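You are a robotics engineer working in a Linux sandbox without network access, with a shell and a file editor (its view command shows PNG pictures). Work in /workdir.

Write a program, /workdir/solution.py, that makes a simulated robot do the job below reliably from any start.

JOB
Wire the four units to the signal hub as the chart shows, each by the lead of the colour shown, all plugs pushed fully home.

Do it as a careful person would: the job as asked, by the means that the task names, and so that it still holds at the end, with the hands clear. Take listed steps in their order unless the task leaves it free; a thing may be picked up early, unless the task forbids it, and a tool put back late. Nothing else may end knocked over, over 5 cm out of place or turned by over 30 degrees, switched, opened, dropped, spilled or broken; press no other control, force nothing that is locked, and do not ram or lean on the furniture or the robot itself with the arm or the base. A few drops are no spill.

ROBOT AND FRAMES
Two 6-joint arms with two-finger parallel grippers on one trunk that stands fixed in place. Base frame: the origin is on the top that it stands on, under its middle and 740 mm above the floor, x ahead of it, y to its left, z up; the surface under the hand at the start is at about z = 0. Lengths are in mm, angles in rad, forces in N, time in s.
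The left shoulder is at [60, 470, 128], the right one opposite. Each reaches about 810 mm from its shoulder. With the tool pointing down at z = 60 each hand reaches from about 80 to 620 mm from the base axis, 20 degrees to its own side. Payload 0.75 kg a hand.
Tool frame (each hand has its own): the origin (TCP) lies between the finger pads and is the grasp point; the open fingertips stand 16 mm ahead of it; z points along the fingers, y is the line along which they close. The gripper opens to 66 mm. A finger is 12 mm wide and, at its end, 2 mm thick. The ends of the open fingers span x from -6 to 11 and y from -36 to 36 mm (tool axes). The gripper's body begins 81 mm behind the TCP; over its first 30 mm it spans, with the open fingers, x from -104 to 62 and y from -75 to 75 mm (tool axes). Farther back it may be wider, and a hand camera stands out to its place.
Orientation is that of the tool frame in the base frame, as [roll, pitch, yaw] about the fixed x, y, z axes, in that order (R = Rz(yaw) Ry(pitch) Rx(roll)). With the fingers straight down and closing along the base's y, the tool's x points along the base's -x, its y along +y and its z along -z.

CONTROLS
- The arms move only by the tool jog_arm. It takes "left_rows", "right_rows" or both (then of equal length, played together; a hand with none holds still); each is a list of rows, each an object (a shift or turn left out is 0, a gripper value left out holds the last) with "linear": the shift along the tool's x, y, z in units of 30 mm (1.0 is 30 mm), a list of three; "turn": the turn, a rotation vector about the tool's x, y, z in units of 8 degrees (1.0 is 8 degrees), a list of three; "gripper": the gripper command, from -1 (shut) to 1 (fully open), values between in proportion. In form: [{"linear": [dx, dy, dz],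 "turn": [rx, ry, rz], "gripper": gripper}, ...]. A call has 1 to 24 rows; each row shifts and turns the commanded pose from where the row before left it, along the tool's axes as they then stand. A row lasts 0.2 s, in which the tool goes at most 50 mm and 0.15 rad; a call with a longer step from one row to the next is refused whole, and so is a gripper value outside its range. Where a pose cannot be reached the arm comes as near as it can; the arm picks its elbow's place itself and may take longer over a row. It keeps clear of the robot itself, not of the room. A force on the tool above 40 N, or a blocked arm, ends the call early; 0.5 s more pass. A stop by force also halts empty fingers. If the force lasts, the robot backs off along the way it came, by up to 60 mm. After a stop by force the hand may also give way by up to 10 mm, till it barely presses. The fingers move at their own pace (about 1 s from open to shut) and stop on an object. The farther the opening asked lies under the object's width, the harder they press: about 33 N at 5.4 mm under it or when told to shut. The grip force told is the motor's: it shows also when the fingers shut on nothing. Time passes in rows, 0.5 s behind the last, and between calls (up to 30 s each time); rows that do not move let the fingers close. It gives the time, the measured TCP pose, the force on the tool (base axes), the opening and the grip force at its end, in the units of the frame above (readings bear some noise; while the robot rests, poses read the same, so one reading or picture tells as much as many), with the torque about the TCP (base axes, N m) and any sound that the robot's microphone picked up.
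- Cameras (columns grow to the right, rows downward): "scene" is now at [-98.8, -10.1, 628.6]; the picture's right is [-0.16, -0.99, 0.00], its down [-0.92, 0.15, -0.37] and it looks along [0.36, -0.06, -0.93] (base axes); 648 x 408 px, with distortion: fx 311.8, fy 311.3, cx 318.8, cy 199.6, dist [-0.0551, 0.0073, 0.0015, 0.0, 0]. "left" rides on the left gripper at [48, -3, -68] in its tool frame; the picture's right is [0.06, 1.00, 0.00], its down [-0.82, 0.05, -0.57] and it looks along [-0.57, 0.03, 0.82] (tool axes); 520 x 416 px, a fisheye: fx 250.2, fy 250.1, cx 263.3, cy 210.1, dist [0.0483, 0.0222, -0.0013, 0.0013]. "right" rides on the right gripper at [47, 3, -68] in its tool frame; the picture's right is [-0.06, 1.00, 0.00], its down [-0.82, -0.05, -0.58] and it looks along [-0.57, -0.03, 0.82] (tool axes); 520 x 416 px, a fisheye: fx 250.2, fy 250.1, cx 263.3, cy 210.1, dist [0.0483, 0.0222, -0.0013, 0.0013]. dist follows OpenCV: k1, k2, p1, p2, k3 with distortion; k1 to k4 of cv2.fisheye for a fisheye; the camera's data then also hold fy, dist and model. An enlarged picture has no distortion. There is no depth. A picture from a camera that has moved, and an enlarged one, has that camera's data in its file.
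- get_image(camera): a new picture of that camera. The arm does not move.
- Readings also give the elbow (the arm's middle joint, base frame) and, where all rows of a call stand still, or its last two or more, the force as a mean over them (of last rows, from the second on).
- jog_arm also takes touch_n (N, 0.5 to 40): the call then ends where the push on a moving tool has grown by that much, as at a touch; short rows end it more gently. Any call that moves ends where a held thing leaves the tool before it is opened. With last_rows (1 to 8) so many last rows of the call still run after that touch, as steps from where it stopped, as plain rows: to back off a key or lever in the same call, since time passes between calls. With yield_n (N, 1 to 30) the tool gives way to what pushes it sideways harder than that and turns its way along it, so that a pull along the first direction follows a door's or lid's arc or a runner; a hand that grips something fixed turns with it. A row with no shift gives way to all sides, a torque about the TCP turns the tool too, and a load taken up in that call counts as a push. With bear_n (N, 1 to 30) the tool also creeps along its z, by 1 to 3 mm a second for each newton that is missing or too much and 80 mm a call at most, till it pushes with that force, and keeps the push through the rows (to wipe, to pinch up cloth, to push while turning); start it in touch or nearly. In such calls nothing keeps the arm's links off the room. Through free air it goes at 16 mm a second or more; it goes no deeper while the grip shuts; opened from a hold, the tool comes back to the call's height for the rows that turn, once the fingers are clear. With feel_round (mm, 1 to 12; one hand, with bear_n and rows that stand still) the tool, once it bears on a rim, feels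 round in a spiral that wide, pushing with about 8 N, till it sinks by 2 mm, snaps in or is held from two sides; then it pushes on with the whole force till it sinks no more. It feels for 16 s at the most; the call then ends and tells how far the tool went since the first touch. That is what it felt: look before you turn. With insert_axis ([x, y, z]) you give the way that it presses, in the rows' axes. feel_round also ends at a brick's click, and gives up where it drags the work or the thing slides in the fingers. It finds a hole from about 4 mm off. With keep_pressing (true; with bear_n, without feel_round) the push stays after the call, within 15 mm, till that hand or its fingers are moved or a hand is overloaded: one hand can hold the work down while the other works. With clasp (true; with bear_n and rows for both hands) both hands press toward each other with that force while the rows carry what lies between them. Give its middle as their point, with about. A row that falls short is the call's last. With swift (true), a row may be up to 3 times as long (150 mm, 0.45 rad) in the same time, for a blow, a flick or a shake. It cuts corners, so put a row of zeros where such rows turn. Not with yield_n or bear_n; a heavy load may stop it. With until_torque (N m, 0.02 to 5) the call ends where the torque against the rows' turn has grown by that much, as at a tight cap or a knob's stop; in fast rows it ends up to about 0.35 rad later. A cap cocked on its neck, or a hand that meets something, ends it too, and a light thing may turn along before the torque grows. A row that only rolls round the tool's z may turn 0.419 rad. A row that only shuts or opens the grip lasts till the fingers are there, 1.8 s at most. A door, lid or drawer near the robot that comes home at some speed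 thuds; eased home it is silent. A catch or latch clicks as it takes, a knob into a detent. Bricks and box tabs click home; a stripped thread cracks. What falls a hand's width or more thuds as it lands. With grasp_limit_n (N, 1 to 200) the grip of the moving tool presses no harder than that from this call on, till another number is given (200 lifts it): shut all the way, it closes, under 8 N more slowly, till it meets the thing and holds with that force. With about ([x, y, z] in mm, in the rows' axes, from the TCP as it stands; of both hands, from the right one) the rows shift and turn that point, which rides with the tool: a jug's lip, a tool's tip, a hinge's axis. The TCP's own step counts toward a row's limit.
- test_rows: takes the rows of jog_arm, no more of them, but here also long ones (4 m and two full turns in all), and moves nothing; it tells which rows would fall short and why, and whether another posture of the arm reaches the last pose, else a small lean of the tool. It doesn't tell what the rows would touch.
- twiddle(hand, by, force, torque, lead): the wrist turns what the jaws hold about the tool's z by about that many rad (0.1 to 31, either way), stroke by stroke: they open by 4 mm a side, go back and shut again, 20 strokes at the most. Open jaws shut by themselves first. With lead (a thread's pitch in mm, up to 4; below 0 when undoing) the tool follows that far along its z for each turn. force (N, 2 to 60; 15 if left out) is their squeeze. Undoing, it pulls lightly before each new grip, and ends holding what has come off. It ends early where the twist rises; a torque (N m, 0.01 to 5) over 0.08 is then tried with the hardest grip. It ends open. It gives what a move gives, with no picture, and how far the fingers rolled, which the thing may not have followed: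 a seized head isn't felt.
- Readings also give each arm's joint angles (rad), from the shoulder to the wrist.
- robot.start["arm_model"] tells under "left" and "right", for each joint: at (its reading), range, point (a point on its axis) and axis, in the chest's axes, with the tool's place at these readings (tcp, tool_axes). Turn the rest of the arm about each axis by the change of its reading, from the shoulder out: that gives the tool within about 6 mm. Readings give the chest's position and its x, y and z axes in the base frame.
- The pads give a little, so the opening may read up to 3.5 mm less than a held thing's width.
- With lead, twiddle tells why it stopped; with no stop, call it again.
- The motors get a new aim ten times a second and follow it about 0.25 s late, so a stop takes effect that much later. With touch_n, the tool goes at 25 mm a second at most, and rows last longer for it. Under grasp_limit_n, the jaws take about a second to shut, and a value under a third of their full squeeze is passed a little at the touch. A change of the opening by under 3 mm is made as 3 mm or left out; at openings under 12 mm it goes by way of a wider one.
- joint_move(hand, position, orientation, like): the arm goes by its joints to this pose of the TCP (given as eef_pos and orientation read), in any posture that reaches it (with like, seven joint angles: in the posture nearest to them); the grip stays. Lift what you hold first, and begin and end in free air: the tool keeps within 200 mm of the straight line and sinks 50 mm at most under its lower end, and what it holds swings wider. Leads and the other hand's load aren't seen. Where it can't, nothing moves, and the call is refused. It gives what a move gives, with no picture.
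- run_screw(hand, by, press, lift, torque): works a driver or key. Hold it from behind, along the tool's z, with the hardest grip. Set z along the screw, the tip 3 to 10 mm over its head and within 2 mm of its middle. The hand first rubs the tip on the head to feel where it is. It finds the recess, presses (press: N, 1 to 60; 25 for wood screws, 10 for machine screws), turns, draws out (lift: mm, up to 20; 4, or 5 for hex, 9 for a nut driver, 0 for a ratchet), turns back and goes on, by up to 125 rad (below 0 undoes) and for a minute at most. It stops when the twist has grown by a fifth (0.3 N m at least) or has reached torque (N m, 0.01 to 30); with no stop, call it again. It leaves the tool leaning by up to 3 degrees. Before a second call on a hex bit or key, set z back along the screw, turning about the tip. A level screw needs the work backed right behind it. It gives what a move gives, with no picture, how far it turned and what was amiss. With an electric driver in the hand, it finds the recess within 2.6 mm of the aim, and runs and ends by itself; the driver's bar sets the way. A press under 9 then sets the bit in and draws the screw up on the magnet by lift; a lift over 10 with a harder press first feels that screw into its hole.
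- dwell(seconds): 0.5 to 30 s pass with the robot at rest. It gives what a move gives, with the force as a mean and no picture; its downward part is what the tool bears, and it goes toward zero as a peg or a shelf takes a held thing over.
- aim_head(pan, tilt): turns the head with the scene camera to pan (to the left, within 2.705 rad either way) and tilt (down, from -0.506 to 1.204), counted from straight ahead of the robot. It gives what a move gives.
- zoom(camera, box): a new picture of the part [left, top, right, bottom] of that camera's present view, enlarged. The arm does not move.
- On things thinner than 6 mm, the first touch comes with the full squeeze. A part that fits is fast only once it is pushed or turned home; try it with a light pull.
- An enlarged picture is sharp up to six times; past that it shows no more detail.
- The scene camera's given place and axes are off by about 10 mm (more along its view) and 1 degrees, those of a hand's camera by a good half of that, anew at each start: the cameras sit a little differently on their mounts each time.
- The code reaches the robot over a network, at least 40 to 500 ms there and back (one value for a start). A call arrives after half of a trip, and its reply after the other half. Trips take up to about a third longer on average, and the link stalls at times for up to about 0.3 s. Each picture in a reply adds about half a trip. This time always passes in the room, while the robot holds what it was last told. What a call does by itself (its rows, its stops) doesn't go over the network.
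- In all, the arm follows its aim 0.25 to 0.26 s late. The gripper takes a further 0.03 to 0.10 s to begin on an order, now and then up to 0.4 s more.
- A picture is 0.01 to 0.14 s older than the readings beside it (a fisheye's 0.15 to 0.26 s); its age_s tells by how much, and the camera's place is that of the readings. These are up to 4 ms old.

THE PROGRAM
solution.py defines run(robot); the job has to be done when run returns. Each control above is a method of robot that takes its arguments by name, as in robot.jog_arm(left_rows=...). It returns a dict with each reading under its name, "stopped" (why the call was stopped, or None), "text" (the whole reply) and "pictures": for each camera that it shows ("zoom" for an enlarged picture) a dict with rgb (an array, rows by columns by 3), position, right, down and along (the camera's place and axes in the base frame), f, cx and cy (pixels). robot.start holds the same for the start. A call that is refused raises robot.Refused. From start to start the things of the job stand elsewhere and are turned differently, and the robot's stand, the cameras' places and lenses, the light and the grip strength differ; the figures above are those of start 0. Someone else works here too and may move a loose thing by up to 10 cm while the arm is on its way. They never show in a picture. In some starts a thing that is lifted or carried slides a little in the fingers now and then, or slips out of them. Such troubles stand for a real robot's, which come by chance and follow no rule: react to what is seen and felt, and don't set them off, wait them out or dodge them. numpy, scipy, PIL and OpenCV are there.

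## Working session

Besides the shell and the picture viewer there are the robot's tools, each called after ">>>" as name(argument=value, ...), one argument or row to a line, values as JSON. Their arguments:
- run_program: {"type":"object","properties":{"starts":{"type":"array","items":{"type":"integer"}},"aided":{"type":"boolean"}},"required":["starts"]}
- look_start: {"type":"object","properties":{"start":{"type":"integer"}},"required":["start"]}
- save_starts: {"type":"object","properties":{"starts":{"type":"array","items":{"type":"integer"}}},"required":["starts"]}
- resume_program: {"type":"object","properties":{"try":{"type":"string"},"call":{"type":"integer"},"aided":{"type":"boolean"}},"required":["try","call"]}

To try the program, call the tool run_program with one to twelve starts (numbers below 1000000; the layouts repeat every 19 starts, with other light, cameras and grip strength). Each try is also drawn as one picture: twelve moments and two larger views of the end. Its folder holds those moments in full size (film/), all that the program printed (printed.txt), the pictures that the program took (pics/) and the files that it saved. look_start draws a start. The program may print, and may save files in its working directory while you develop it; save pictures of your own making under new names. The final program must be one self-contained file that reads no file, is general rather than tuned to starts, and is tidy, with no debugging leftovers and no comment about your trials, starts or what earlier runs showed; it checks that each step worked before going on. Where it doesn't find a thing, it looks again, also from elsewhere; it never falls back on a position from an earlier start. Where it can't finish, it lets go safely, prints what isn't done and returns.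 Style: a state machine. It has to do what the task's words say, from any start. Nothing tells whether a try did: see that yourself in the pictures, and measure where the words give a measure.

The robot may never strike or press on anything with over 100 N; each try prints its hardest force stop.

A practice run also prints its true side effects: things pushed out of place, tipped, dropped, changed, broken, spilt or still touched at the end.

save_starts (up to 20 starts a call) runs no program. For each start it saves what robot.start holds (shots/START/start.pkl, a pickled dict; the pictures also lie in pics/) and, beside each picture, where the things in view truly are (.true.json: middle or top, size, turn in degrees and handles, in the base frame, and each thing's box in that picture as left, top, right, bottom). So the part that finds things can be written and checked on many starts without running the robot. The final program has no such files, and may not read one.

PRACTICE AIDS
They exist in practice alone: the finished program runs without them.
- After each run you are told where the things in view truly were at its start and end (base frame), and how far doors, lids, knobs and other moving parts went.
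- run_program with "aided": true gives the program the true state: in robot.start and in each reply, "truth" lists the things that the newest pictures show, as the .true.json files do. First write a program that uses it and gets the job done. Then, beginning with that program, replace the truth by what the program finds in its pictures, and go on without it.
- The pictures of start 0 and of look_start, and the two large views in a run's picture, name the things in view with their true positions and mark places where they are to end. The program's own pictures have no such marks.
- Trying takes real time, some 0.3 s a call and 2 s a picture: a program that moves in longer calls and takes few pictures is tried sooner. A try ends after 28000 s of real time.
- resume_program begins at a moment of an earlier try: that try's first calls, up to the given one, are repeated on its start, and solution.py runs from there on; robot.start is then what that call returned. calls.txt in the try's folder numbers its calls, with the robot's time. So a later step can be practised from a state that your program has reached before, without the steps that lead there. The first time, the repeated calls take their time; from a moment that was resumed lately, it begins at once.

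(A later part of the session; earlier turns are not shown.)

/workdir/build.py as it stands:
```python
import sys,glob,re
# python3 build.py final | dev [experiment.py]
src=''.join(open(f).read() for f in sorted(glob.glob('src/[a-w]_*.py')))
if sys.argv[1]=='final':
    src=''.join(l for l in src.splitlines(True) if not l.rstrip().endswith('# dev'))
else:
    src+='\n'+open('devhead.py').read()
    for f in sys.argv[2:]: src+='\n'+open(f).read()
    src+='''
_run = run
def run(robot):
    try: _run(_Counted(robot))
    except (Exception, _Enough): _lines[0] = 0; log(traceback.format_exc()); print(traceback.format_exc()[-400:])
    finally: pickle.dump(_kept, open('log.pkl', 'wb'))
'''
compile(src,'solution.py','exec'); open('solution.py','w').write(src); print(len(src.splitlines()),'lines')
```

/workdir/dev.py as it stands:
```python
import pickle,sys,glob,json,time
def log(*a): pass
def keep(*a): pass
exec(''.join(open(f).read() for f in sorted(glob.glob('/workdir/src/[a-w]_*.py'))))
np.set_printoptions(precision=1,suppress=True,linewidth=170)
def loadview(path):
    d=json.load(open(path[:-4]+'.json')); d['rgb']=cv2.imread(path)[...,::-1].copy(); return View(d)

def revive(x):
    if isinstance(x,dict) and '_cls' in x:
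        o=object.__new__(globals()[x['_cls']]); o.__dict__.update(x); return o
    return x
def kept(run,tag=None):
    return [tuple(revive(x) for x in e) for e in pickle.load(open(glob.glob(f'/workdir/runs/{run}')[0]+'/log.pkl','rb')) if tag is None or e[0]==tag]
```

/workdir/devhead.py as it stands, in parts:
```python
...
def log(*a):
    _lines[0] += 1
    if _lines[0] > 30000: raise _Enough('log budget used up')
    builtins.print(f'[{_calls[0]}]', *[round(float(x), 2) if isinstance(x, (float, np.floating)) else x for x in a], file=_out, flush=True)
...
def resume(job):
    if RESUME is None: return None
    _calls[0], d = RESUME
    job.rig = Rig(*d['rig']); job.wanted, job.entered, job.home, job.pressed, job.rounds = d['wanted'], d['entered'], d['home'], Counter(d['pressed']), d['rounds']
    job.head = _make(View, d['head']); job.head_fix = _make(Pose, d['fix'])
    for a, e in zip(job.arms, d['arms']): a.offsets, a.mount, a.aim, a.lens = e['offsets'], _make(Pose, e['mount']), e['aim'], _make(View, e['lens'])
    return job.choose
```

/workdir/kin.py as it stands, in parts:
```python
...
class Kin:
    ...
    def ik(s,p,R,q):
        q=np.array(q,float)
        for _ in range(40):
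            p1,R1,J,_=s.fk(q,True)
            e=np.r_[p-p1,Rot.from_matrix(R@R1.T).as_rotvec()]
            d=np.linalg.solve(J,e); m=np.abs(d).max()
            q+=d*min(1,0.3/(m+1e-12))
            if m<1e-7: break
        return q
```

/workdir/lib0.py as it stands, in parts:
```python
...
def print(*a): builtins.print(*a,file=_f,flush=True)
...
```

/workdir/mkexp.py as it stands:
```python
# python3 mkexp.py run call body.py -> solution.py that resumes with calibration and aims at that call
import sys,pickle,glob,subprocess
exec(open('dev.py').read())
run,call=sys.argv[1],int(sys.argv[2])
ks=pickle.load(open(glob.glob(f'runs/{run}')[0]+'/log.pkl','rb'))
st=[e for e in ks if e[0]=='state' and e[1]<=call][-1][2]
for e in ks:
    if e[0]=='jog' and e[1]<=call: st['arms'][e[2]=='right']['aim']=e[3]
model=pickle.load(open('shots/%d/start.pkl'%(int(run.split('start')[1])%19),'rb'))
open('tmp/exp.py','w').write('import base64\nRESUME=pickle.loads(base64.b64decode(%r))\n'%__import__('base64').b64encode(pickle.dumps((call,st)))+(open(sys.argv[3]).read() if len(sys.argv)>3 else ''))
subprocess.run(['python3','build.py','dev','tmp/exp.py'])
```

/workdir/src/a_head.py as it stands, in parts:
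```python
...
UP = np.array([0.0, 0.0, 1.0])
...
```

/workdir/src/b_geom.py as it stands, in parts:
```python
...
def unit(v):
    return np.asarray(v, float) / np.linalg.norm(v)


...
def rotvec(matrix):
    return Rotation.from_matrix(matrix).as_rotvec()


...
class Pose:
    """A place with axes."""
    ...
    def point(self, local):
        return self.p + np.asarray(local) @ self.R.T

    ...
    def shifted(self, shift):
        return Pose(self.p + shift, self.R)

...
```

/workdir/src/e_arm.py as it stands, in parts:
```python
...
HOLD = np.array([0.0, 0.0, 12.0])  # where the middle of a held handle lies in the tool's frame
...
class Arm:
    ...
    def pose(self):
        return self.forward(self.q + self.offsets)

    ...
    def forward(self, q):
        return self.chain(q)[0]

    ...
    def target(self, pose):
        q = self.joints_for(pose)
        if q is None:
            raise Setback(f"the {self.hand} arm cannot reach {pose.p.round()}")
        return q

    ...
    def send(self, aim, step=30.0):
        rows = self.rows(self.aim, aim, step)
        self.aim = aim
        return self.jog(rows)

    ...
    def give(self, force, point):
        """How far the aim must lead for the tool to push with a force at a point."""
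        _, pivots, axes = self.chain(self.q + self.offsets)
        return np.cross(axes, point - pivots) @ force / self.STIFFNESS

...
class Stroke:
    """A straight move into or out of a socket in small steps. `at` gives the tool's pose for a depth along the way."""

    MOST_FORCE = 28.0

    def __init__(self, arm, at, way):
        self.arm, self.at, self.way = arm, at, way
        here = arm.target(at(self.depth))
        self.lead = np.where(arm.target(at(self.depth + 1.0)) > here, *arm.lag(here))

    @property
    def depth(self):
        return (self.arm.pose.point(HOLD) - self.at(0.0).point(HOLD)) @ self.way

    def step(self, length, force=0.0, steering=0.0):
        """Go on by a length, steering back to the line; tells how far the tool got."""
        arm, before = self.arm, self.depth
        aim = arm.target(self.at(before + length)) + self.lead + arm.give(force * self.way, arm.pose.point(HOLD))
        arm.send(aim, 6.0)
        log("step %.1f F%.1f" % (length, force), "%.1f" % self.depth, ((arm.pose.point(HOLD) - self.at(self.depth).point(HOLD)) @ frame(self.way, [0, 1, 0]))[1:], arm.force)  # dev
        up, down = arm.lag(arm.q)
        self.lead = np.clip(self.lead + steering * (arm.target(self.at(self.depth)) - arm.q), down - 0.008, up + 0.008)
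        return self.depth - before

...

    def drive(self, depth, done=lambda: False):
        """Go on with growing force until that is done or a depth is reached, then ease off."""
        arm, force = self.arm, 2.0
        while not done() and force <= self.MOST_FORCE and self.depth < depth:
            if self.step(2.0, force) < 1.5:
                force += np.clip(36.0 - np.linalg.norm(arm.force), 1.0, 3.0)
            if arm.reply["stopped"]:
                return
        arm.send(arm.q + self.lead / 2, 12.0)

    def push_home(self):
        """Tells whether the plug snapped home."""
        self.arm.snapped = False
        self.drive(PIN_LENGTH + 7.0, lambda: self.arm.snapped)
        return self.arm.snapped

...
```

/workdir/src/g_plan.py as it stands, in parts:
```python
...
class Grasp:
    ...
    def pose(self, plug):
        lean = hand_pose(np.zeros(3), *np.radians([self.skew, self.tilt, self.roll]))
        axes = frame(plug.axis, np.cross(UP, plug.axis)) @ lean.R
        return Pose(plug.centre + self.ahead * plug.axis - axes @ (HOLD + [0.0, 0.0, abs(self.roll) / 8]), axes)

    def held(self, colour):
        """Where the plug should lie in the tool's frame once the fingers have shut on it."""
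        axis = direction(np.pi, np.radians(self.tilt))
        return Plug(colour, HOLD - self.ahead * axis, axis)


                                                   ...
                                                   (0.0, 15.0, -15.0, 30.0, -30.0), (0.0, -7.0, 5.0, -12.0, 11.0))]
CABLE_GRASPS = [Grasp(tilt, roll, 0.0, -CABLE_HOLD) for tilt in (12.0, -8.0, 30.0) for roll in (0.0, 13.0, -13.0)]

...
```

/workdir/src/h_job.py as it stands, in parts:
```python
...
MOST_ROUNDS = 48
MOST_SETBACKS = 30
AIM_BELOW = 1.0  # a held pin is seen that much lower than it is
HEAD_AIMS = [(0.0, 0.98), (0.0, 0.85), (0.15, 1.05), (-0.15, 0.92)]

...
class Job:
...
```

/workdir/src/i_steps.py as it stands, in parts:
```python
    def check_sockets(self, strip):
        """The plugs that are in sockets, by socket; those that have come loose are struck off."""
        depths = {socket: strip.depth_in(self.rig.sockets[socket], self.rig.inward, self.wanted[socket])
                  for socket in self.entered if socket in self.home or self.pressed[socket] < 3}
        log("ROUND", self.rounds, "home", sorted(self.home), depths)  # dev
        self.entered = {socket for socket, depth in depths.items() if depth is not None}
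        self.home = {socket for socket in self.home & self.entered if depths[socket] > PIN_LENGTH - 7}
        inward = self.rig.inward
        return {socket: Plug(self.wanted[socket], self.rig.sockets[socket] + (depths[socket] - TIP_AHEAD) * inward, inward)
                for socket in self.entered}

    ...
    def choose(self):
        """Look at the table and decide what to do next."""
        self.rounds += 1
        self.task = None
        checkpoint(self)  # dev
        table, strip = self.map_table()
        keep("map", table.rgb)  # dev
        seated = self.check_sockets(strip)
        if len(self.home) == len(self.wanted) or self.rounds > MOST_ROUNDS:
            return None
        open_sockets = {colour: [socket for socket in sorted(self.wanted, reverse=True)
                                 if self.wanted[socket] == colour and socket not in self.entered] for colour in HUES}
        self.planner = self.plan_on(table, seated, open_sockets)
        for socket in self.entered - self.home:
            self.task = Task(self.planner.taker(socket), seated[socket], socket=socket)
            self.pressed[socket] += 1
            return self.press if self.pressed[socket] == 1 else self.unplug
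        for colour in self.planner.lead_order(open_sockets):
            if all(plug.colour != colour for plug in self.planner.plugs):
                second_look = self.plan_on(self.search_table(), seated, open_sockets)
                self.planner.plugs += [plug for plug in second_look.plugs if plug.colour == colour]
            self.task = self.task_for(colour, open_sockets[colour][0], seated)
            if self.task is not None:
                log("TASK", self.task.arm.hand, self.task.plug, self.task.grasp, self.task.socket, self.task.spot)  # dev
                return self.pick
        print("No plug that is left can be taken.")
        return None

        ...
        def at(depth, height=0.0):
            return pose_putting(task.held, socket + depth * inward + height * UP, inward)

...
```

>>> resume_program(
  try="021_start2",
  call=745,
)

```text
start 2: the program ran to its end; ended at 846 s after 3 calls; force stops 0; side effects: tr yellow lead a is still touched; picture: runs/023_start2/film.png
truly, at the start (base frame, mm): yellow jack lead middle [97.0, -169.0, 3.0]; yellow jack plug middle [144.0, -15.0, 8.0], turned -14.0 degrees; yellow jack plug middle [184.0, -34.0, 8.0], turned -19.0 degrees; red jack lead middle [242.0, 214.0, 5.0]; red jack plug middle [139.0, 96.0, 7.0], turned -28.0 degrees; red jack plug middle [172.0, 65.0, 7.0], turned -33.0 degrees; blue jack lead middle [361.0, -180.0, 3.0]; blue jack plug middle [283.0, -49.0, 8.0], turned -146.0 degrees; blue jack plug middle [318.0, -23.0, 8.0], turned 176.0 degrees; green jack lead middle [219.0, 211.0, 4.0]; green jack plug middle [280.0, 63.0, 7.0], turned 29.0 degrees; green jack plug middle [320.0, 85.0, 7.0], turned 31.0 degrees; wiring chart middle [600.0,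 -11.0, 133.0], turned -91.0 degrees
truly, at the end (base frame, mm): yellow jack lead middle [281.0, 203.0, 15.0]; yellow jack plug middle [386.0, 43.0, 35.0], turned -104.0 degrees; yellow jack plug middle [398.0, 355.0, 34.0], turned 90.0 degrees; red jack lead middle [324.0, 39.0, 17.0]; red jack plug middle [398.0, -49.0, 34.0], turned 88.0 degrees; red jack plug middle [398.0, 225.0, 34.0], turned 90.0 degrees; blue jack lead middle [282.0, -51.0, 12.0]; blue jack plug middle [398.0, -185.0, 34.0], turned 52.0 degrees; blue jack plug middle [398.0, 89.0, 34.0], turned 89.0 degrees; green jack lead middle [335.0, -140.0, 24.0]; green jack plug middle [398.0, -315.0, 34.0], turned -91.0 degrees; green jack plug middle [398.0, -3.0, 34.0], turned 90.0 degrees; wiring chart middle [600.0, -11.0, 133.0], turned -91.0 degrees
start x 383.7 lead 56 dq1 -95 [-20.5   9.   -3.3] False 
26 x 384.2 lead 0 dq1 0 [-2.5  5.5 -3.7] False stopped in row 1 (left hand): the arm was blocked; the comma
still x 384.2 lead 0 dq1 0 [-2.8  6.5 -1.2] False 
still x 384.2 lead 0 dq1 0 [-3.   6.1 -0.9] False
```

```bash
cd /workdir && cat > pushes.py <<'E'
import sys,glob,re
for d in sorted(glob.glob(f'/workdir/runs/{sys.argv[1]}_start*')):
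    cur=None
    for l in open(d+'/out.txt'):
        if 'BIAS' in l or 'boot' in l: cur=[' '.join(l.split()[:5])]
        elif cur is not None and '] step' in l:
            m=re.search(r'F([\d.]+) (\S+) \[(.*?)\] \[ ?\s*(\S+)',l); cur.append(f'{float(m[1]):.0f}:{m[2]}({-float(m[4]):.0f})')
        elif cur is not None and 'REPLY' in l: cur.append('SNAP' if 'snap' in l else 'STOP')
        elif cur is not None and 'STATE' in l: print(' '.join(cur)); cur=None
E
python3 pushes.py 021 | cut -c1-260
```

```text
[145] BIAS right blue 6 2:10.4(6) 2:11.7(8) 5:12.9(10) 8:15.6(10) 8:18.2(11) 8:19.9(14) 8:20.6(16) 11:22.0(20) 14:24.1(18) 14:25.7(17) 14:28.0(18) 14:30.3(18) SNAP 14:32.2(21)
[228] BIAS left blue 0 2:10.6(5) 2:11.5(8) 5:13.6(12) 5:15.2(10) 5:17.7(10) 5:20.0(13) 5:20.2(16) 8:20.6(16) 11:21.6(21) 14:22.2(24) 17:28.4(19) SNAP 17:32.0(26)
[357] BIAS right green 7 2:8.3(7) 5:9.8(5) 5:11.5(8) 5:12.3(10) 8:13.6(10) 11:16.2(11) 11:19.5(11) 11:21.0(17) 11:21.1(18) 14:21.8(19) 17:24.0(17) 17:27.1(17) 17:30.2(18) SNAP 17:32.2(24)
[421] BIAS right green 2 2:12.2(10) 2:12.5(11) 5:13.7(13) 8:19.7(4) 8:20.2(15) 11:21.3(15) 14:21.9(16) 17:26.3(18) SNAP 17:32.2(23)
[487] BIAS left red 5 2:11.4(9) 2:11.9(9) 5:12.6(11) 8:16.9(9) 8:18.8(16) 8:19.6(19) 11:20.2(19) 14:22.6(17) 14:26.8(15) SNAP 14:31.1(20)
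[543] BIAS right red 3 2:10.4(6) 2:10.5(7) 5:11.5(6) 8:13.1(7) 8:15.1(6) 8:17.4(11) 8:19.2(13) 8:19.8(15) 11:20.3(16) 14:20.8(16) 17:21.5(23) 20:24.7(22) STOP 20:28.0(1)
[570] boot 6.9 2:28.5(7) 5:28.5(15) 8:28.6(16) 11:28.8(18) SNAP 14:32.0(19)
[670] BIAS left yellow 4 2:8.0(4) 5:7.9(7) 8:9.7(6) 8:11.5(6) 8:13.0(10) 8:13.2(9) 11:14.4(13) 14:18.0(10) 14:20.9(15) 14:21.4(17) 17:22.2(18) 20:25.3(16) 20:29.6(18) SNAP 20:32.7(19)
[738] BIAS left yellow 1 2:11.0(-4) 5:11.3(2) 8:12.3(3) 11:12.9(7) 14:17.2(9) 14:19.2(17) 14:19.3(20) 17:19.6(20) 20:20.0(20) STOP 23:20.1(2)
[762] boot 6.5 2:20.5(8) 5:20.6(12) 8:20.9(14) 11:21.5(16) 14:22.1(18) 17:27.6(14) 17:28.3(22) SNAP 20:32.3(26)
[143] BIAS right blue 6 2:11.7(6) 2:12.8(9) 5:18.0(8) 5:20.0(13) 5:20.6(16) 8:21.3(15) 11:21.8(20) 14:27.3(16) SNAP 14:32.2(20)
[226] BIAS left blue 0 2:11.5(6) 2:12.8(10) 5:14.2(11) 8:19.5(11) 8:21.0(18) 11:22.0(17) 14:26.3(17) SNAP 14:31.3(16)
[313] BIAS right green 7 2:9.0(6) 5:11.0(7) 5:13.0(9) 5:14.0(9) 8:16.4(10) 8:19.6(9) 8:21.0(15) 11:21.9(20) 14:24.2(15) 14:26.2(17) 14:29.2(16) SNAP 14:31.5(16)
[384] BIAS left green 2 2:10.3(8) 2:12.2(10) 2:12.4(11) 5:13.4(7) 8:17.4(10) 8:20.0(15) 8:20.4(16) 11:21.1(19) 14:21.7(20) 17:26.9(19) SNAP 17:32.2(23)
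[484] BIAS left yellow 4 2:9.4(7) 5:11.9(5) 5:13.2(8) 8:15.0(12) 8:15.8(9) 11:18.5(11) 11:20.8(13) 11:21.9(15) 14:22.5(20) 17:23.3(24) 20:27.7(18) 20:32.1(18) SNAP 20:33.6(26)
[551] BIAS left yellow 1 2:10.8(8) 2:12.1(8) 5:13.6(11) 8:18.8(11) 8:20.2(16) 11:21.1(19) 14:21.7(21) 17:30.0(18) SNAP 17:31.9(28)
[634] BIAS left red 5 2:9.2(8) 5:10.5(7) 8:13.6(11) 8:16.7(10) 8:19.9(12) 8:20.9(14) 11:21.8(17) 14:22.7(22) 17:28.0(16) SNAP 17:32.6(20)
[711] BIAS right red 3 2:11.5(9) 5:13.0(12) 8:13.4(14) 11:16.1(14) 11:18.9(17) 11:18.9(19) 14:19.4(20) 17:19.6(22) STOP 20:20.0(-1)
[737] boot 7.2 2:20.2(9) 5:20.2(11) 8:20.3(16) 11:20.9(17) 14:21.4(20) 17:22.0(20) 20:27.9(22) SNAP 20:32.2(28)
```

```bash
cd /workdir && cat > x5.py <<'E'
def run(robot):
    job=Job(robot); resume(job); arm=job.arms[0]; inward=job.rig.inward
    p0=arm.pose
    def show(tag):
        A,Q=arm.forward(arm.aim),arm.forward(arm.q)
        print(tag,arm.pose.point(HOLD)-p0.point(HOLD),np.degrees(rotvec(arm.pose.R@p0.R.T)),'lead %.0f'%np.linalg.norm(A.p-Q.p),'dq1 %.0f'%((arm.aim-arm.q)[0]*1e3),arm.force,arm.snapped,(arm.reply['stopped'] or '')[:40])
    lead=arm.aim-arm.q-arm.give(14*inward,arm.pose.point(HOLD))
    radial=unit((arm.pose.p-arm.pivots[1])*[1,1,0])
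    for r,z in ((0,0),(0,-4),(0,4),(-5,0),(5,0),(10,0),(0,0)):
        pin=arm.pose.point(HOLD)+35*inward
        arm.send(arm.q+lead+arm.give(18*inward+r*radial+z*UP,pin),10.0); show((r,z))
        if arm.snapped: break
E
python3 mkexp.py 021_start2 745 x5.py
```

```text
1742 lines
```

>>> resume_program(
  try="021_start2",
  call=745,
)

```text
start 2: the program ran to its end; ended at 850 s after 7 calls; force stops 0; side effects: tr yellow lead a is still touched; picture: runs/024_start2/film.png
truly, at the start (base frame, mm): yellow jack lead middle [97.0, -169.0, 3.0]; yellow jack plug middle [144.0, -15.0, 8.0], turned -14.0 degrees; yellow jack plug middle [184.0, -34.0, 8.0], turned -19.0 degrees; red jack lead middle [242.0, 214.0, 5.0]; red jack plug middle [139.0, 96.0, 7.0], turned -28.0 degrees; red jack plug middle [172.0, 65.0, 7.0], turned -33.0 degrees; blue jack lead middle [361.0, -180.0, 3.0]; blue jack plug middle [283.0, -49.0, 8.0], turned -146.0 degrees; blue jack plug middle [318.0, -23.0, 8.0], turned 176.0 degrees; green jack lead middle [219.0, 211.0, 4.0]; green jack plug middle [280.0, 63.0, 7.0], turned 29.0 degrees; green jack plug middle [320.0, 85.0, 7.0], turned 31.0 degrees; wiring chart middle [600.0, -11.0, 133.0], turned -91.0 degrees
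truly, at the end (base frame, mm): yellow jack lead middle [284.0, 201.0, 15.0]; yellow jack plug middle [390.0, 43.0, 35.0], turned -101.0 degrees; yellow jack plug middle [398.0, 355.0, 34.0], turned 90.0 degrees; red jack lead middle [324.0, 39.0, 17.0]; red jack plug middle [398.0, -49.0, 34.0], turned 88.0 degrees; red jack plug middle [398.0, 225.0, 34.0], turned 90.0 degrees; blue jack lead middle [282.0, -51.0, 12.0]; blue jack plug middle [398.0, -185.0, 34.0], turned 52.0 degrees; blue jack plug middle [398.0, 89.0, 34.0], turned 89.0 degrees; green jack lead middle [335.0, -140.0, 24.0]; green jack plug middle [398.0, -315.0, 34.0], turned -91.0 degrees; green jack plug middle [398.0, -3.0, 34.0], turned 90.0 degrees; wiring chart middle [600.0, -11.0, 133.0], turned -91.0 degrees
(0, 0) [ 0.4 -0.3  0. ] [-0.1  0.   0.1] lead 70 dq1 -120 [-17.8   0.3  -2.4] False 
(0, -4) [ 1.6 -0.3  0. ] [-0.2 -0.1  0.1] lead 68 dq1 -119 [-19.5   3.6   1.9] False 
(0, 4) [ 2.  -0.5 -0.1] [-0.2  0.   0.3] lead 73 dq1 -120 [-18.   -2.1  -5.3] False 
(-5, 0) [ 2.2 -0.4  0. ] [-0.2 -0.1  0.5] lead 71 dq1 -123 [-15.3  -7.3  -0.1] False 
(5, 0) [ 2.4 -0.7  0. ] [-0.3  0.   0.7] lead 71 dq1 -117 [-21.    4.3  -2.6] False 
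(10, 0) [ 2.6 -1.3  0.1] [-0.4 -0.1  0.7] lead 71 dq1 -116 [-30.7  19.   -4. ] False 
(0, 0) [ 5.1 -0.9  0. ] [-0.1 -0.1  0.8] lead 69 dq1 -117 [-24.8  10.8  -4.5] False
```

```bash
cd /workdir && cat > pushes.py <<'E'
import sys,glob,re
for d in sorted(glob.glob(f'/workdir/runs/{sys.argv[1]}_start*')):
    cur=None
    for l in open(d+'/out.txt'):
        if 'BIAS' in l or '] boot' in l: head=' '.join(l.split()[:5]); cur=[]; end=''; ang=re.findall(r'\[(.*?)\]',l)[-1].split()[1:]
        elif cur is not None and '] step' in l:
            m=re.search(r'F([\d.]+) (\S+) \[(.*?)\] \[(.*?)\]',l); cur.append((float(m[1]),float(m[2]),m[3].split(),[round(float(x)) for x in m[4].split()]))
        elif cur is not None and 'REPLY' in l: end+='SNAP' if 'snap' in l else 'STOP'
        elif cur is not None and 'STATE' in l:
            stuck=[c for c in cur if 18<c[1]<23.5][-1:] or cur[-1:]
            if cur: print(d.split('_')[-1],head,ang,'top',max(c[0] for c in cur),'n',len(cur),stuck,'end',cur[-1][1],cur[-1][2],end)
            cur=None
E
python3 pushes.py 021 | cut -c1-200 | tr -d "'"
```

```text
start2 [145] BIAS right blue 6 [-0.2, -0.1] top 14.0 n 13 [(11.0, 22.0, [1.1, 0.7], [-20, -8, 1])] end 32.2 [1.1, 0.3] SNAP
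start2 [228] BIAS left blue 0 [-0.2, -0.3] top 17.0 n 12 [(14.0, 22.2, [-0.6, -0.1], [-24, 11, 0])] end 32.0 [-0.7, 0.4] SNAP
start2 [357] BIAS right green 7 [-0.3, 0.2] top 17.0 n 14 [(14.0, 21.8, [1., -0.1], [-19, -2, 3])] end 32.2 [0.8, -0.1] SNAP
start2 [421] BIAS right green 2 [0.5, 0.3] top 17.0 n 9 [(14.0, 21.9, [2., -0.], [-16, -3, 3])] end 32.2 [2., -0.2] SNAP
start2 [487] BIAS left red 5 [-0.2, 0.3] top 14.0 n 10 [(14.0, 22.6, [-0.8, 0.7], [-17, 3, -1])] end 31.1 [-0.6, 1.1] SNAP
start2 [543] BIAS right red 3 [-0.1, -0.1] top 20.0 n 13 [(17.0, 21.5, [1.6, 0.3], [-23, -8, -3])] end 28.0 [-0.3, 0.3] STOP
start2 [570] boot 6.9 [] top 14.0 n 5 [(14.0, 32.0, [0.9, 0.8], [-19, -8, 0])] end 32.0 [0.9, 0.8] SNAP
start2 [670] BIAS left yellow 4 [-0.2, 0.1] top 20.0 n 14 [(17.0, 22.2, [-0.9, -0.2], [-18, 2, 2])] end 32.7 [-0.7, 0.2] SNAP
start2 [738] BIAS left yellow 1 [0.1, -2.7] top 23.0 n 10 [(23.0, 20.1, [0.3, 0.4], [-2, 5, -2])] end 20.1 [0.3, 0.4] STOP
start2 [762] boot 6.5 [] top 20.0 n 8 [(14.0, 22.1, [-2.7, 0.9], [-18, 7, -2])] end 32.3 [-1.7, 1.8] SNAP
start4 [143] BIAS right blue 6 [-0.2, 0.1] top 14.0 n 9 [(11.0, 21.8, [0.4, -0.3], [-20, -7, 4])] end 32.2 [0.1, 0.1] SNAP
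start4 [226] BIAS left blue 0 [-0.1, 0.1] top 14.0 n 8 [(11.0, 22.0, [-0.4, 0.3], [-17, 6, 2])] end 31.3 [-0.1, -0.1] SNAP
start4 [313] BIAS right green 7 [-0., 0.1] top 14.0 n 12 [(11.0, 21.9, [0.4, 0.2], [-20, -6, 3])] end 31.5 [-0., -0.3] SNAP
start4 [384] BIAS left green 2 [0.2, 0.] top 17.0 n 11 [(14.0, 21.7, [-0.1, -0.4], [-20, 10, 0])] end 32.2 [0.4, -0.2] SNAP
start4 [484] BIAS left yellow 4 [0.2, -0.1] top 20.0 n 13 [(17.0, 23.3, [-0.3, -0.2], [-24, 5, 3])] end 33.6 [-0.2, 0.9] SNAP
start4 [551] BIAS left yellow 1 [-0.1, 0.1] top 17.0 n 9 [(14.0, 21.7, [-0.4, -0.1], [-21, 11, 2])] end 31.9 [-0.3, -0.] SNAP
start4 [634] BIAS left red 5 [0., -0.2] top 17.0 n 10 [(14.0, 22.7, [-0.4, 0.1], [-22, 7, 2])] end 32.6 [0.2, 0.4] SNAP
start4 [711] BIAS right red 3 [1.3, 0.7] top 20.0 n 9 [(20.0, 20.0, [0.1, 1.], [1, 1, -2])] end 20.0 [0.1, 1.] STOP
start4 [737] boot 7.2 [] top 20.0 n 8 [(17.0, 22.0, [0.2, 1.1], [-20, -6, 0])] end 32.2 [-1., 1.5] SNAP
```

```bash
cd /workdir && cat > ed.py <<'E'
def sub(f,a,b):
    f='/workdir/src/'+f; s=open(f).read(); assert s.count(a)==1,(f,a,s.count(a)); open(f,'w').write(s.replace(a,b))
def between(f,a,b,new):
    f='/workdir/src/'+f; s=open(f).read(); i=s.index(a); j=s.index(b,i) if b else len(s); open(f,'w').write(s[:i]+new+s[j:])
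E
python3 - <<'E'
from ed import *
sub('e_arm.py','''    MOST_FORCE = 28.0
''','''    MOST_FORCE = 26.0
    MOST_LEAD = 72.0  # with its aim farther ahead, the arm counts as blocked
''')
between('e_arm.py','    def step(self, length, force','        log("step','''    def step(self, length, force=0.0, steering=0.0, wiggle=np.zeros(3)):
        """Go on by a length, steering back to the line; tells how far the tool got."""
        arm, before = self.arm, self.depth
        aim = arm.target(self.at(before + length)) + self.lead + arm.give(wiggle, arm.pose.point(HOLD) + 30 * self.way)
        push = arm.give(force * self.way, arm.pose.point(HOLD))
        while push.any() and np.linalg.norm(arm.forward(aim + push).p - arm.read.p) > self.MOST_LEAD:
            push *= 0.99 * (np.abs(push).max() > 0.01)
        arm.send(aim + push, 6.0)
''')
between('e_arm.py','    def drive(self','    def push_home','''    def drive(self, depth, done=lambda: False):
        """Go on with growing force, wiggling where it sticks, until that is done or a depth is reached; ease off."""
        arm, force = self.arm, 2.0
        outwards = unit((arm.pose.p - arm.pivots[1]) * [1, 1, 0]) * np.sign(self.way[0])
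        wiggles = 3 * [-4 * UP, 4 * outwards, 4 * UP, 2 * outwards]
        wiggle = np.zeros(3)
        while wiggles and not done() and self.depth < depth:
            if self.step(2.0, force, wiggle=wiggle) < 1.5:
                wiggle = wiggles.pop(0) if force >= 17.0 else wiggle
                force = min(force + np.clip(34.0 - np.linalg.norm(arm.force), 0.0, 3.0), self.MOST_FORCE)
            if arm.reply["stopped"]:
                return
        arm.send(arm.q + self.lead / 2, 12.0)

''')
sub('e_arm.py','''        while wiggles and not done() and self.depth < depth:
''','''        for _ in range(40):
            if done() or self.depth >= depth or not wiggles:
                break
''')
sub('h_job.py','MOST_SETBACKS = 30\n','MOST_SETBACKS = 30\nMOST_PRESSES = 2\n')
sub('i_steps.py','self.pressed[socket] < 3}','self.pressed[socket] <= MOST_PRESSES}')
sub('i_steps.py','self.pressed[socket] == 1 else','self.pressed[socket] <= MOST_PRESSES else')
between('g_plan.py','''        return Pose(plug.centre + self.ahead''','''    def held(''','''        pose = Pose(plug.centre + self.ahead * plug.axis - axes @ HOLD, axes)
        lowest = pose.point(list(itertools.product((-6, 6), (-self.opening / 2, self.opening / 2), [16])))[:, 2].min()
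        return pose.shifted(max(0.5 - lowest, 0.0) * UP)

''')
sub('g_plan.py','for tilt in (12.0, -8.0, 30.0) for roll in (0.0, 13.0, -13.0)]','for tilt in (10.0, -8.0, 24.0) for roll in (0.0, 8.0, -8.0)]')
E
python3 build.py dev
```

```text
1740 lines
```

>>> run_program(
  starts=[3,5,7,9,13,15],
)

```text
start 3: the program ran to its end; ended at 1728 s after 1390 calls; force stops 0; side effects: none; picture: runs/025_start3/film.png
truly, at the start (base frame, mm): yellow jack lead middle [230.0, -168.0, 5.0]; yellow jack plug middle [156.0, -24.0, 7.0], turned -161.0 degrees; yellow jack plug middle [195.0, -13.0, 7.0], turned -164.0 degrees; red jack lead middle [150.0, 246.0, 3.0]; red jack plug middle [182.0, 89.0, 8.0], turned -164.0 degrees; red jack plug middle [224.0, 103.0, 8.0], turned 24.0 degrees; blue jack lead middle [227.0, -180.0, 4.0]; blue jack plug middle [287.0, -32.0, 8.0], turned 168.0 degrees; blue jack plug middle [323.0, -53.0, 8.0], turned -24.0 degrees; green jack lead middle [342.0, 234.0, 3.0]; green jack plug middle [287.0, 86.0, 8.0], turned 157.0 degrees; green jack plug middle [329.0, 72.0, 8.0], turned -18.0 degrees; wiring chart middle [615.0, 51.0, 133.0], turned -90.0 degrees
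truly, at the end (base frame, mm): yellow jack lead middle [116.0, -160.0, 3.0]; yellow jack plug middle [182.0, -14.0, 8.0], turned -28.0 degrees; yellow jack plug middle [250.0, -60.0, 8.0], turned 153.0 degrees; red jack lead middle [149.0, 243.0, 3.0]; red jack plug middle [179.0, 87.0, 8.0], turned -174.0 degrees; red jack plug middle [225.0, 99.0, 8.0], turned 55.0 degrees; blue jack lead middle [293.0, -63.0, 10.0]; blue jack plug middle [358.0, 92.0, 8.0], turned 0.0 degrees; blue jack plug middle [398.0, -185.0, 34.0], turned -88.0 degrees; green jack lead middle [342.0, 235.0, 3.0]; green jack plug middle [290.0, 88.0, 8.0], turned 146.0 degrees; green jack plug middle [329.0, 72.0, 8.0], turned -14.0 degrees; output hub middle [300.0, 625.0, 25.0], turned -90.0 degrees; large bearing middle [215.0, 670.0, 5.0], turned 180.0 degrees; lobed disc middle [300.0, 726.0, 9.0], turned -73.0 degrees; three-armed cover middle [421.0, 680.0, 9.0], turned -90.0 degrees
Setback: the left camera does not show its fingers and the sockets.
Setback: the left camera does not show its fingers and the sockets.
Setback: the left camera does not show its fingers and the sockets.
Setback: the left camera does not show its fingers and the sockets.
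Setback: the left camera does not show its fingers and the sockets.
Setback: the left camera does not show its fingers and the sockets.
Setback: the left camera does not show its fingers and the sockets.
Setback: the left camera does not show its fingers and the sockets.
Setback: the left camera does not show its fingers and the sockets.
Setback: the left camera does not show its fingers and the sockets.
Setback: the left camera does not show its fingers and the sockets.
Setback: the blue plug does not show where it was seen.
Setback: the blue plug does not show where it was seen.
Setback: the fingers are 0.0 mm apart and do not hold what they should.
Setback: the blue plug does not show where it was seen.
Setback: the blue plug does not show where it was seen.
Setback: the fingers are 13.6 mm apart and do not hold what they should.
Setback: the blue plug does not show where it was seen.
Setback: the blue plug does not show where it was seen.
Setback: the fingers are 13.6 mm apart and do not hold what they should.
Setback: the blue plug does not show where it was seen.
Setback: the blue plug does not show where it was seen.
Setback: the fingers are 0.0 mm apart and do not hold what they should.
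Setback: the blue plug does not show where it was seen.
Setback: the blue plug does not show where it was seen.
Setback: the fingers are 0.0 mm apart and do not hold what they should.
Setback: the blue plug does not show where it was seen.
Setback: the blue plug does not show where it was seen.
Setback: the fingers are 13.6 mm apart and do not hold what they should.
Setback: the blue plug does not show where it was seen.
Not done: the yellow lead's hub end, the red lead's hub end, the blue lead's hub end, the green lead's hub end, the yellow lead's unit end, the red lead's unit end, the green lead's unit end.

start 5: the program ran to its end; ended at 2193 s after 2200 calls; force stops 0; side effects: none; picture: runs/025_start5/film.png
truly, at the start (base frame, mm): yellow jack lead middle [66.0, -170.0, 3.0]; yellow jack plug middle [96.0, -12.0, 8.0], turned -8.0 degrees; yellow jack plug middle [138.0, -26.0, 8.0], turned -14.0 degrees; red jack lead middle [34.0, 245.0, 3.0]; red jack plug middle [91.0, 94.0, 8.0], turned -155.0 degrees; red jack plug middle [130.0, 115.0, 8.0], turned 33.0 degrees; blue jack lead middle [195.0, -185.0, 3.0]; blue jack plug middle [205.0, -25.0, 8.0], turned 163.0 degrees; blue jack plug middle [248.0, -34.0, 8.0], turned 146.0 degrees; green jack lead middle [309.0, 346.0, 3.0]; green jack plug middle [273.0, 192.0, 8.0], turned 164.0 degrees; green jack plug middle [317.0, 184.0, 8.0], turned -10.0 degrees; wiring chart middle [558.0, -85.0, 133.0], turned -93.0 degrees
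truly, at the end (base frame, mm): yellow jack lead middle [66.0, -170.0, 3.0]; yellow jack plug middle [96.0, -12.0, 8.0], turned -8.0 degrees; yellow jack plug middle [138.0, -26.0, 8.0], turned -14.0 degrees; red jack lead middle [34.0, 245.0, 3.0]; red jack plug middle [91.0, 94.0, 8.0], turned -155.0 degrees; red jack plug middle [130.0, 115.0, 8.0], turned 33.0 degrees; blue jack lead middle [195.0, -185.0, 3.0]; blue jack plug middle [205.0, -25.0, 8.0], turned 163.0 degrees; blue jack plug middle [248.0, -34.0, 8.0], turned 146.0 degrees; green jack lead middle [309.0, 346.0, 3.0]; green jack plug middle [273.0, 192.0, 8.0], turned 164.0 degrees; green jack plug middle [317.0, 184.0, 8.0], turned -10.0 degrees; output hub middle [250.0, 625.0, 25.0], turned -90.0 degrees; large bearing middle [165.0, 670.0, 5.0], turned 180.0 degrees; three-armed cover middle [371.0, 680.0, 9.0], turned -90.0 degrees; lobed disc middle [250.0, 726.0, 9.0], turned -73.0 degrees
Setback: the right camera does not show its fingers and the sockets.
Setback: the right camera does not show its fingers and the sockets.
Setback: the right camera does not show its fingers and the sockets.
Setback: the right camera does not show its fingers and the sockets.
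Setback: the right camera does not show its fingers and the sockets.
Setback: the right camera does not show its fingers and the sockets.
Setback: the right camera does not show its fingers and the sockets.
Setback: the right camera does not show its fingers and the sockets.
Setback: the right camera does not show its fingers and the sockets.
Setback: the right camera does not show its fingers and the sockets.
Setback: the right camera does not show its fingers and the sockets.
Setback: the right camera does not show its fingers and the sockets.
Setback: the right camera does not show its fingers and the sockets.
Setback: the right camera does not show its fingers and the sockets.
Setback: the right camera does not show its fingers and the sockets.
Setback: the right camera does not show its fingers and the sockets.
Setback: the right camera does not show its fingers and the sockets.
Setback: the right camera does not show its fingers and the sockets.
Setback: the right camera does not show its fingers and the sockets.
Setback: the right camera does not show its fingers and the sockets.
^^^^^^^^^
  File "solution.py", line 866, in picture
    self.take(self.robot.dwell(seconds=0.5))
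              ~~~~~~~~~~~~~~~~^^^^^^^^^^^^^
  File "solution.py", line 1718, in g
    if _calls[0] > 2200 or time.time() - _t0 > 1500: raise _Enough('call budget used up')
                                                     ^^^^^^^^^^^^^^^^^^^^^^^^^^^^^^^^^^^^
<run_path>._Enough: call budget used up

start 7: the program ran to its end; ended at 764 s after 690 calls; force stops 0; side effects: none; picture: runs/025_start7/film.png
truly, at the start (base frame, mm): yellow jack lead middle [155.0, -175.0, 3.0]; yellow jack plug middle [103.0, -23.0, 8.0], turned 21.0 degrees; yellow jack plug middle [146.0, -14.0, 8.0], turned 16.0 degrees; red jack lead middle [188.0, 242.0, 5.0]; red jack plug middle [108.0, 101.0, 7.0], turned 157.0 degrees; red jack plug middle [146.0, 88.0, 7.0], turned 157.0 degrees; blue jack lead middle [308.0, -225.0, 3.0]; blue jack plug middle [236.0, -87.0, 8.0], turned -153.0 degrees; blue jack plug middle [274.0, -66.0, 8.0], turned -166.0 degrees; green jack lead middle [228.0, 241.0, 5.0]; green jack plug middle [248.0, 79.0, 7.0], turned 7.0 degrees; green jack plug middle [287.0, 94.0, 7.0], turned 13.0 degrees; wiring chart middle [552.0, 47.0, 133.0], turned -89.0 degrees
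truly, at the end (base frame, mm): yellow jack lead middle [234.0, 172.0, 20.0]; yellow jack plug middle [348.0, 355.0, 34.0], turned 90.0 degrees; yellow jack plug middle [348.0, 43.0, 34.0], turned -111.0 degrees; red jack lead middle [263.0, 102.0, 13.0]; red jack plug middle [348.0, -49.0, 34.0], turned 77.0 degrees; red jack plug middle [348.0, 225.0, 34.0], turned -90.0 degrees; blue jack lead middle [247.0, -28.0, 33.0]; blue jack plug middle [348.0, 89.0, 34.0], turned 87.0 degrees; blue jack plug middle [348.0, -185.0, 34.0], turned 89.0 degrees; green jack lead middle [240.0, -131.0, 34.0]; green jack plug middle [348.0, -315.0, 34.0], turned 91.0 degrees; green jack plug middle [348.0, -3.0, 34.0], turned 92.0 degrees; output hub middle [250.0, 625.0, 25.0], turned -90.0 degrees; three-armed cover middle [371.0, 680.0, 9.0], turned -90.0 degrees
Setback: a cable rides on the pin.
Setback: the fingers are 15.6 mm apart and do not hold what they should.
All plugs are home.

start 9: the program ran to its end; ended at 960 s after 718 calls; force stops 0; side effects: none; picture: runs/025_start9/film.png
truly, at the start (base frame, mm): yellow jack lead middle [213.0, -311.0, 3.0]; yellow jack plug middle [199.0, -150.0, 8.0], turned 8.0 degrees; yellow jack plug middle [243.0, -153.0, 8.0], turned 2.0 degrees; red jack lead middle [245.0, 230.0, 3.0]; red jack plug middle [176.0, 85.0, 8.0], turned 159.0 degrees; red jack plug middle [218.0, 71.0, 8.0], turned -13.0 degrees; blue jack lead middle [313.0, -206.0, 3.0]; blue jack plug middle [247.0, -59.0, 8.0], turned -170.0 degrees; blue jack plug middle [290.0, -47.0, 8.0], turned 174.0 degrees; green jack lead middle [352.0, 228.0, 3.0]; green jack plug middle [304.0, 74.0, 8.0], turned 159.0 degrees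; green jack plug middle [348.0, 67.0, 8.0], turned -6.0 degrees; wiring chart middle [600.0, 34.0, 133.0], turned -90.0 degrees
truly, at the end (base frame, mm): yellow jack lead middle [262.0, 148.0, 16.0]; yellow jack plug middle [397.0, 305.0, 34.0], turned -89.0 degrees; yellow jack plug middle [398.0, -7.0, 34.0], turned 89.0 degrees; red jack lead middle [256.0, 38.0, 15.0]; red jack plug middle [398.0, -99.0, 34.0], turned 91.0 degrees; red jack plug middle [398.0, 175.0, 34.0], turned 92.0 degrees; blue jack lead middle [258.0, -95.0, 15.0]; blue jack plug middle [398.0, 39.0, 34.0], turned -86.0 degrees; blue jack plug middle [397.0, -235.0, 34.0], turned 88.0 degrees; green jack lead middle [338.0, -215.0, 12.0]; green jack plug middle [398.0, -53.0, 34.0], turned 92.0 degrees; green jack plug middle [397.0, -365.0, 34.0], turned 92.0 degrees; output hub middle [300.0, 575.0, 25.0], turned -90.0 degrees; large bearing middle [215.0, 620.0, 5.0], turned 180.0 degrees; lobed disc middle [300.0, 676.0, 9.0], turned -73.0 degrees; three-armed cover middle [421.0, 630.0, 9.0], turned -90.0 degrees
Setback: the right arm cannot reach [  77. -298.   38.].
Setback: the right arm cannot reach [  75. -283.  114.].
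All plugs are home.

start 13: the program ran to its end; ended at 855 s after 810 calls; force stops 0; side effects: none; picture: runs/025_start13/film.png
truly, at the start (base frame, mm): yellow jack lead middle [189.0, -164.0, 3.0]; yellow jack plug middle [145.0, -10.0, 8.0], turned 18.0 degrees; yellow jack plug middle [188.0, -4.0, 8.0], turned 13.0 degrees; red jack lead middle [219.0, 274.0, 3.0]; red jack plug middle [191.0, 115.0, 8.0], turned 174.0 degrees; red jack plug middle [235.0, 113.0, 8.0], turned 2.0 degrees; blue jack lead middle [329.0, -172.0, 3.0]; blue jack plug middle [247.0, -34.0, 8.0], turned -163.0 degrees; blue jack plug middle [287.0, -16.0, 8.0], turned -179.0 degrees; green jack lead middle [364.0, 316.0, 3.0]; green jack plug middle [289.0, 187.0, 8.0], turned 131.0 degrees; green jack plug middle [324.0, 159.0, 8.0], turned -37.0 degrees; wiring chart middle [615.0, -54.0, 133.0], turned -88.0 degrees
truly, at the end (base frame, mm): yellow jack lead middle [237.0, 154.0, 16.0]; yellow jack plug middle [156.0, -24.0, 8.0], turned -89.0 degrees; yellow jack plug middle [398.0, 355.0, 34.0], turned 89.0 degrees; red jack lead middle [258.0, 80.0, 17.0]; red jack plug middle [398.0, -49.0, 34.0], turned -91.0 degrees; red jack plug middle [397.0, 225.0, 34.0], turned 93.0 degrees; blue jack lead middle [262.0, -19.0, 24.0]; blue jack plug middle [397.0, 89.0, 34.0], turned 107.0 degrees; blue jack plug middle [398.0, -185.0, 34.0], turned 82.0 degrees; green jack lead middle [263.0, -164.0, 15.0]; green jack plug middle [398.0, -315.0, 34.0], turned 92.0 degrees; green jack plug middle [398.0, -3.0, 34.0], turned 91.0 degrees; output hub middle [300.0, 625.0, 25.0], turned -90.0 degrees; large bearing middle [215.0, 670.0, 5.0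], turned 180.0 degrees; lobed disc middle [300.0, 726.0, 9.0], turned -73.0 degrees; three-armed cover middle [421.0, 680.0, 9.0], turned -90.0 degrees
Setback: the right arm was held up on its way.
Setback: the fingers are 15.6 mm apart and do not hold what they should.
No plug that is left can be taken.
Not done: the yellow lead's hub end.

start 15: the program ran to its end; ended at 782 s after 667 calls; force stops 0; side effects: none; picture: runs/025_start15/film.png
truly, at the start (base frame, mm): yellow jack lead middle [251.0, -158.0, 3.0]; yellow jack plug middle [141.0, -41.0, 8.0], turned 154.0 degrees; yellow jack plug middle [176.0, -16.0, 8.0], turned 41.0 degrees; red jack lead middle [239.0, 288.0, 3.0]; red jack plug middle [184.0, 137.0, 8.0], turned 164.0 degrees; red jack plug middle [227.0, 127.0, 8.0], turned -8.0 degrees; blue jack lead middle [335.0, -273.0, 4.0]; blue jack plug middle [310.0, -113.0, 8.0], turned -81.0 degrees; blue jack plug middle [357.0, -114.0, 8.0], turned 173.0 degrees; green jack lead middle [362.0, 299.0, 27.0]; green jack plug middle [289.0, 162.0, 7.0], turned 160.0 degrees; green jack plug middle [332.0, 148.0, 8.0], turned -15.0 degrees; wiring chart middle [600.0, 12.0, 133.0], turned -93.0 degrees
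truly, at the end (base frame, mm): yellow jack lead middle [265.0, 197.0, 16.0]; yellow jack plug middle [398.0, 355.0, 34.0], turned -90.0 degrees; yellow jack plug middle [398.0, 43.0, 34.0], turned -90.0 degrees; red jack lead middle [256.0, 89.0, 14.0]; red jack plug middle [398.0, -49.0, 34.0], turned -91.0 degrees; red jack plug middle [398.0, 225.0, 34.0], turned 162.0 degrees; blue jack lead middle [303.0, -29.0, 28.0]; blue jack plug middle [398.0, -185.0, 34.0], turned 79.0 degrees; blue jack plug middle [398.0, 89.0, 34.0], turned 84.0 degrees; green jack lead middle [261.0, -149.0, 13.0]; green jack plug middle [398.0, -315.0, 34.0], turned 90.0 degrees; green jack plug middle [398.0, -3.0, 34.0], turned 90.0 degrees; output hub middle [300.0, 625.0, 25.0], turned -90.0 degrees; large bearing middle [215.0, 670.0, 5.0], turned 180.0 degrees; lobed disc middle [300.0, 726.0, 9.0], turned -73.0 degrees; three-armed cover middle [421.0, 680.0, 9.0], turned -90.0 degrees
All plugs are home.
```

```bash
cd /workdir; python3 summ.py 025 | grep -v '^start5' | sed 's/<<[0-9]*:[a-z ]*camera does not show[a-z ]*>>//g' | cut -c1-900; ls runs/025_start5/pics | head -60 | tr '\n' ' '; grep -n 'cal \|rig' runs/025_start3/out.txt | tail -4 | cut -c1-300
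```

```text
start3 Not done: the yellow lead's hub end, the red lead's hub end, the blue lead's hub end, the green lead 
               | Rblu>6 e0 snap 14 | Lblu>0(22,-13,0,0) <<868:blue plug does not show where >> | Lblu>0(22,0,-30,0) <<877:blue plug does not show where >> | Rblu>N(24,0,0,-55) | Rblu>N(24,0,0,-55) | Rblu>N(24,0,0,-55) | Rblu>N(24,0,0,-55) | Lblu>N(24,0,0,-55) <<969:fingers are 0.0 mm apart and d>> | Lblu>0 <<978:blue plug does not show where >> | Lblu>0(22,0,0,-7) <<987:blue plug does not show where >> | Rblu>N(24,0,0,-55) | Rblu>N(24,0,0,-55) | Lblu>N(24,0,0,-55) | Lblu>N(24,0,0,-5
                       
start7 All plugs are home. 
    | Rblu>6 e0 snap 14 | Rblu>N | Lblu>0 e0 snap 14 | Lgre>N | Rgre>7 e0 snap 14 | Lgre>2 e1 snap 17 | Lyel>4(12,0,0,0) <<431:ble rides on the pin>> | Lyel>4 e0 snap 18 | Lyel>1 <<508:fingers are 15.6 mm apart and >> | Lred>5(32,0,0,0) e1 snap 11 | Lred>3(22,0,0,-12) e0 snap 23 | Lyel>1 e0 snap 14
start9 All plugs are home. 
    | Lgre>N | Rgre>7(22,13,15,0) e6 snap 17 | Rgre>2(22,0,15,-7) <<215:right arm cannot reach [  77. >> <<216:right arm cannot reach [  75. >> | Rgre>2(22,13,0,-7) e0 snap 14 | Rblu>6 e0 snap 14 | Rblu>0 e2 snap 17 | Lred>5(22,0,0,-12) e1 snap 17 | Rred>3(22,13,30,0) e1 snap 17 | Ryel>N | Lyel>4 e6 snap 17 | Lyel>1(22,0,0,-12) e1 snap 17
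start13 Not done: the yellow lead's hub end. 
    | Rblu>6 e1 snap 17 | Rblu>N | Lblu>0 e0 snap 14 | Lgre>N | Rgre>7 e0 snap 14 | Lgre>2(22,0,0,-7) e0 snap 17 | Lred>5 e0 snap 14 | Lred>N | Rred>3 e0 snap 17 | Lyel>4(22,0,-15,0) e8 snap 17 | Lyel>1 e10 retry e4 26 | Ryel>N(22,-13,-30,-7) <758:stopped in row 13 (right hand): the arm was blocked; the command> <<758:right arm was held up on its w>> | Lyel>1(22,0,15,0) <<778:fingers are 15.6 mm apart and >> | Lyel>N(24,0,0,-55)
start15 All plugs are home. 
    | Rblu>6 e4 snap 17 | Rblu>N(22,-13,-15,0) | Lblu>0 e0 snap 14 | Lgre>N | Rgre>7 e0 snap 17 | Lgre>2 e6 snap 26 | Lred>5 e0 snap 14 | Lred>N | Rred>3(22,0,15,0) e0 snap 14 | Ryel>N(22,0,0,-12) | Lyel>4 e0 snap 14 | Lyel>1(22,0,15,-12) e0 snap 23
000_left.json 000_left.png 000_right.json 000_right.png 000_scene.json 000_scene.png 006_scene.json 006_scene.png 007_zoom.json 007_zoom.png 008_zoom.json 008_zoom.png 009_zoom.json 009_zoom.png 010_zoom.json 010_zoom.png 011_zoom.json 011_zoom.png 012_zoom.json 012_zoom.png 013_zoom.json 013_zoom.png 014_zoom.json 014_zoom.png 015_zoom.json 015_zoom.png 016_zoom.json 016_zoom.png 017_zoom.json 017_zoom.png 018_zoom.json 018_zoom.png 020_zoom.json 020_zoom.png 024_left.json 024_left.png 026_zoom.json 026_zoom.png 030_left.json 030_left.png 033_left.json 033_left.png 036_zoom.json 036_zoom.png 039_left.json 039_left.png 043_left.json 043_left.png 045_zoom.json 045_zoom.png 049_left.json 049_left.png 052_left.json 052_left.png 054_zoom.json 054_zoom.png 058_left.json 058_left.png 061_left.json 061_left.png 583:[1289]   option blue [246.5 -27.5] right (1.0416666666666667, 0.0, Grasp(tilt=22.0, roll=0.0, skew=0.0, ahead=5.0)) False 5.73
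658:[1350]   option blue [327.  99.] right (2.30113003722259, 0.3725586086511612, Grasp(tilt=22.0, roll=-13.0, skew=0.0, ahead=-12.0)) False 5.91
671:[1359]   option blue [327.  99.] right (3.30113003722259, 0.3725586086511612, Grasp(tilt=22.0, roll=-13.0, skew=0.0, ahead=-12.0)) False 6.91
698:[1381]   option blue [330.  99.] right (3.673818823659704, 0.16191406175494194, Grasp(tilt=22.0, roll=-13.0, skew=0.0, ahead=-7.0)) False 7.24
```

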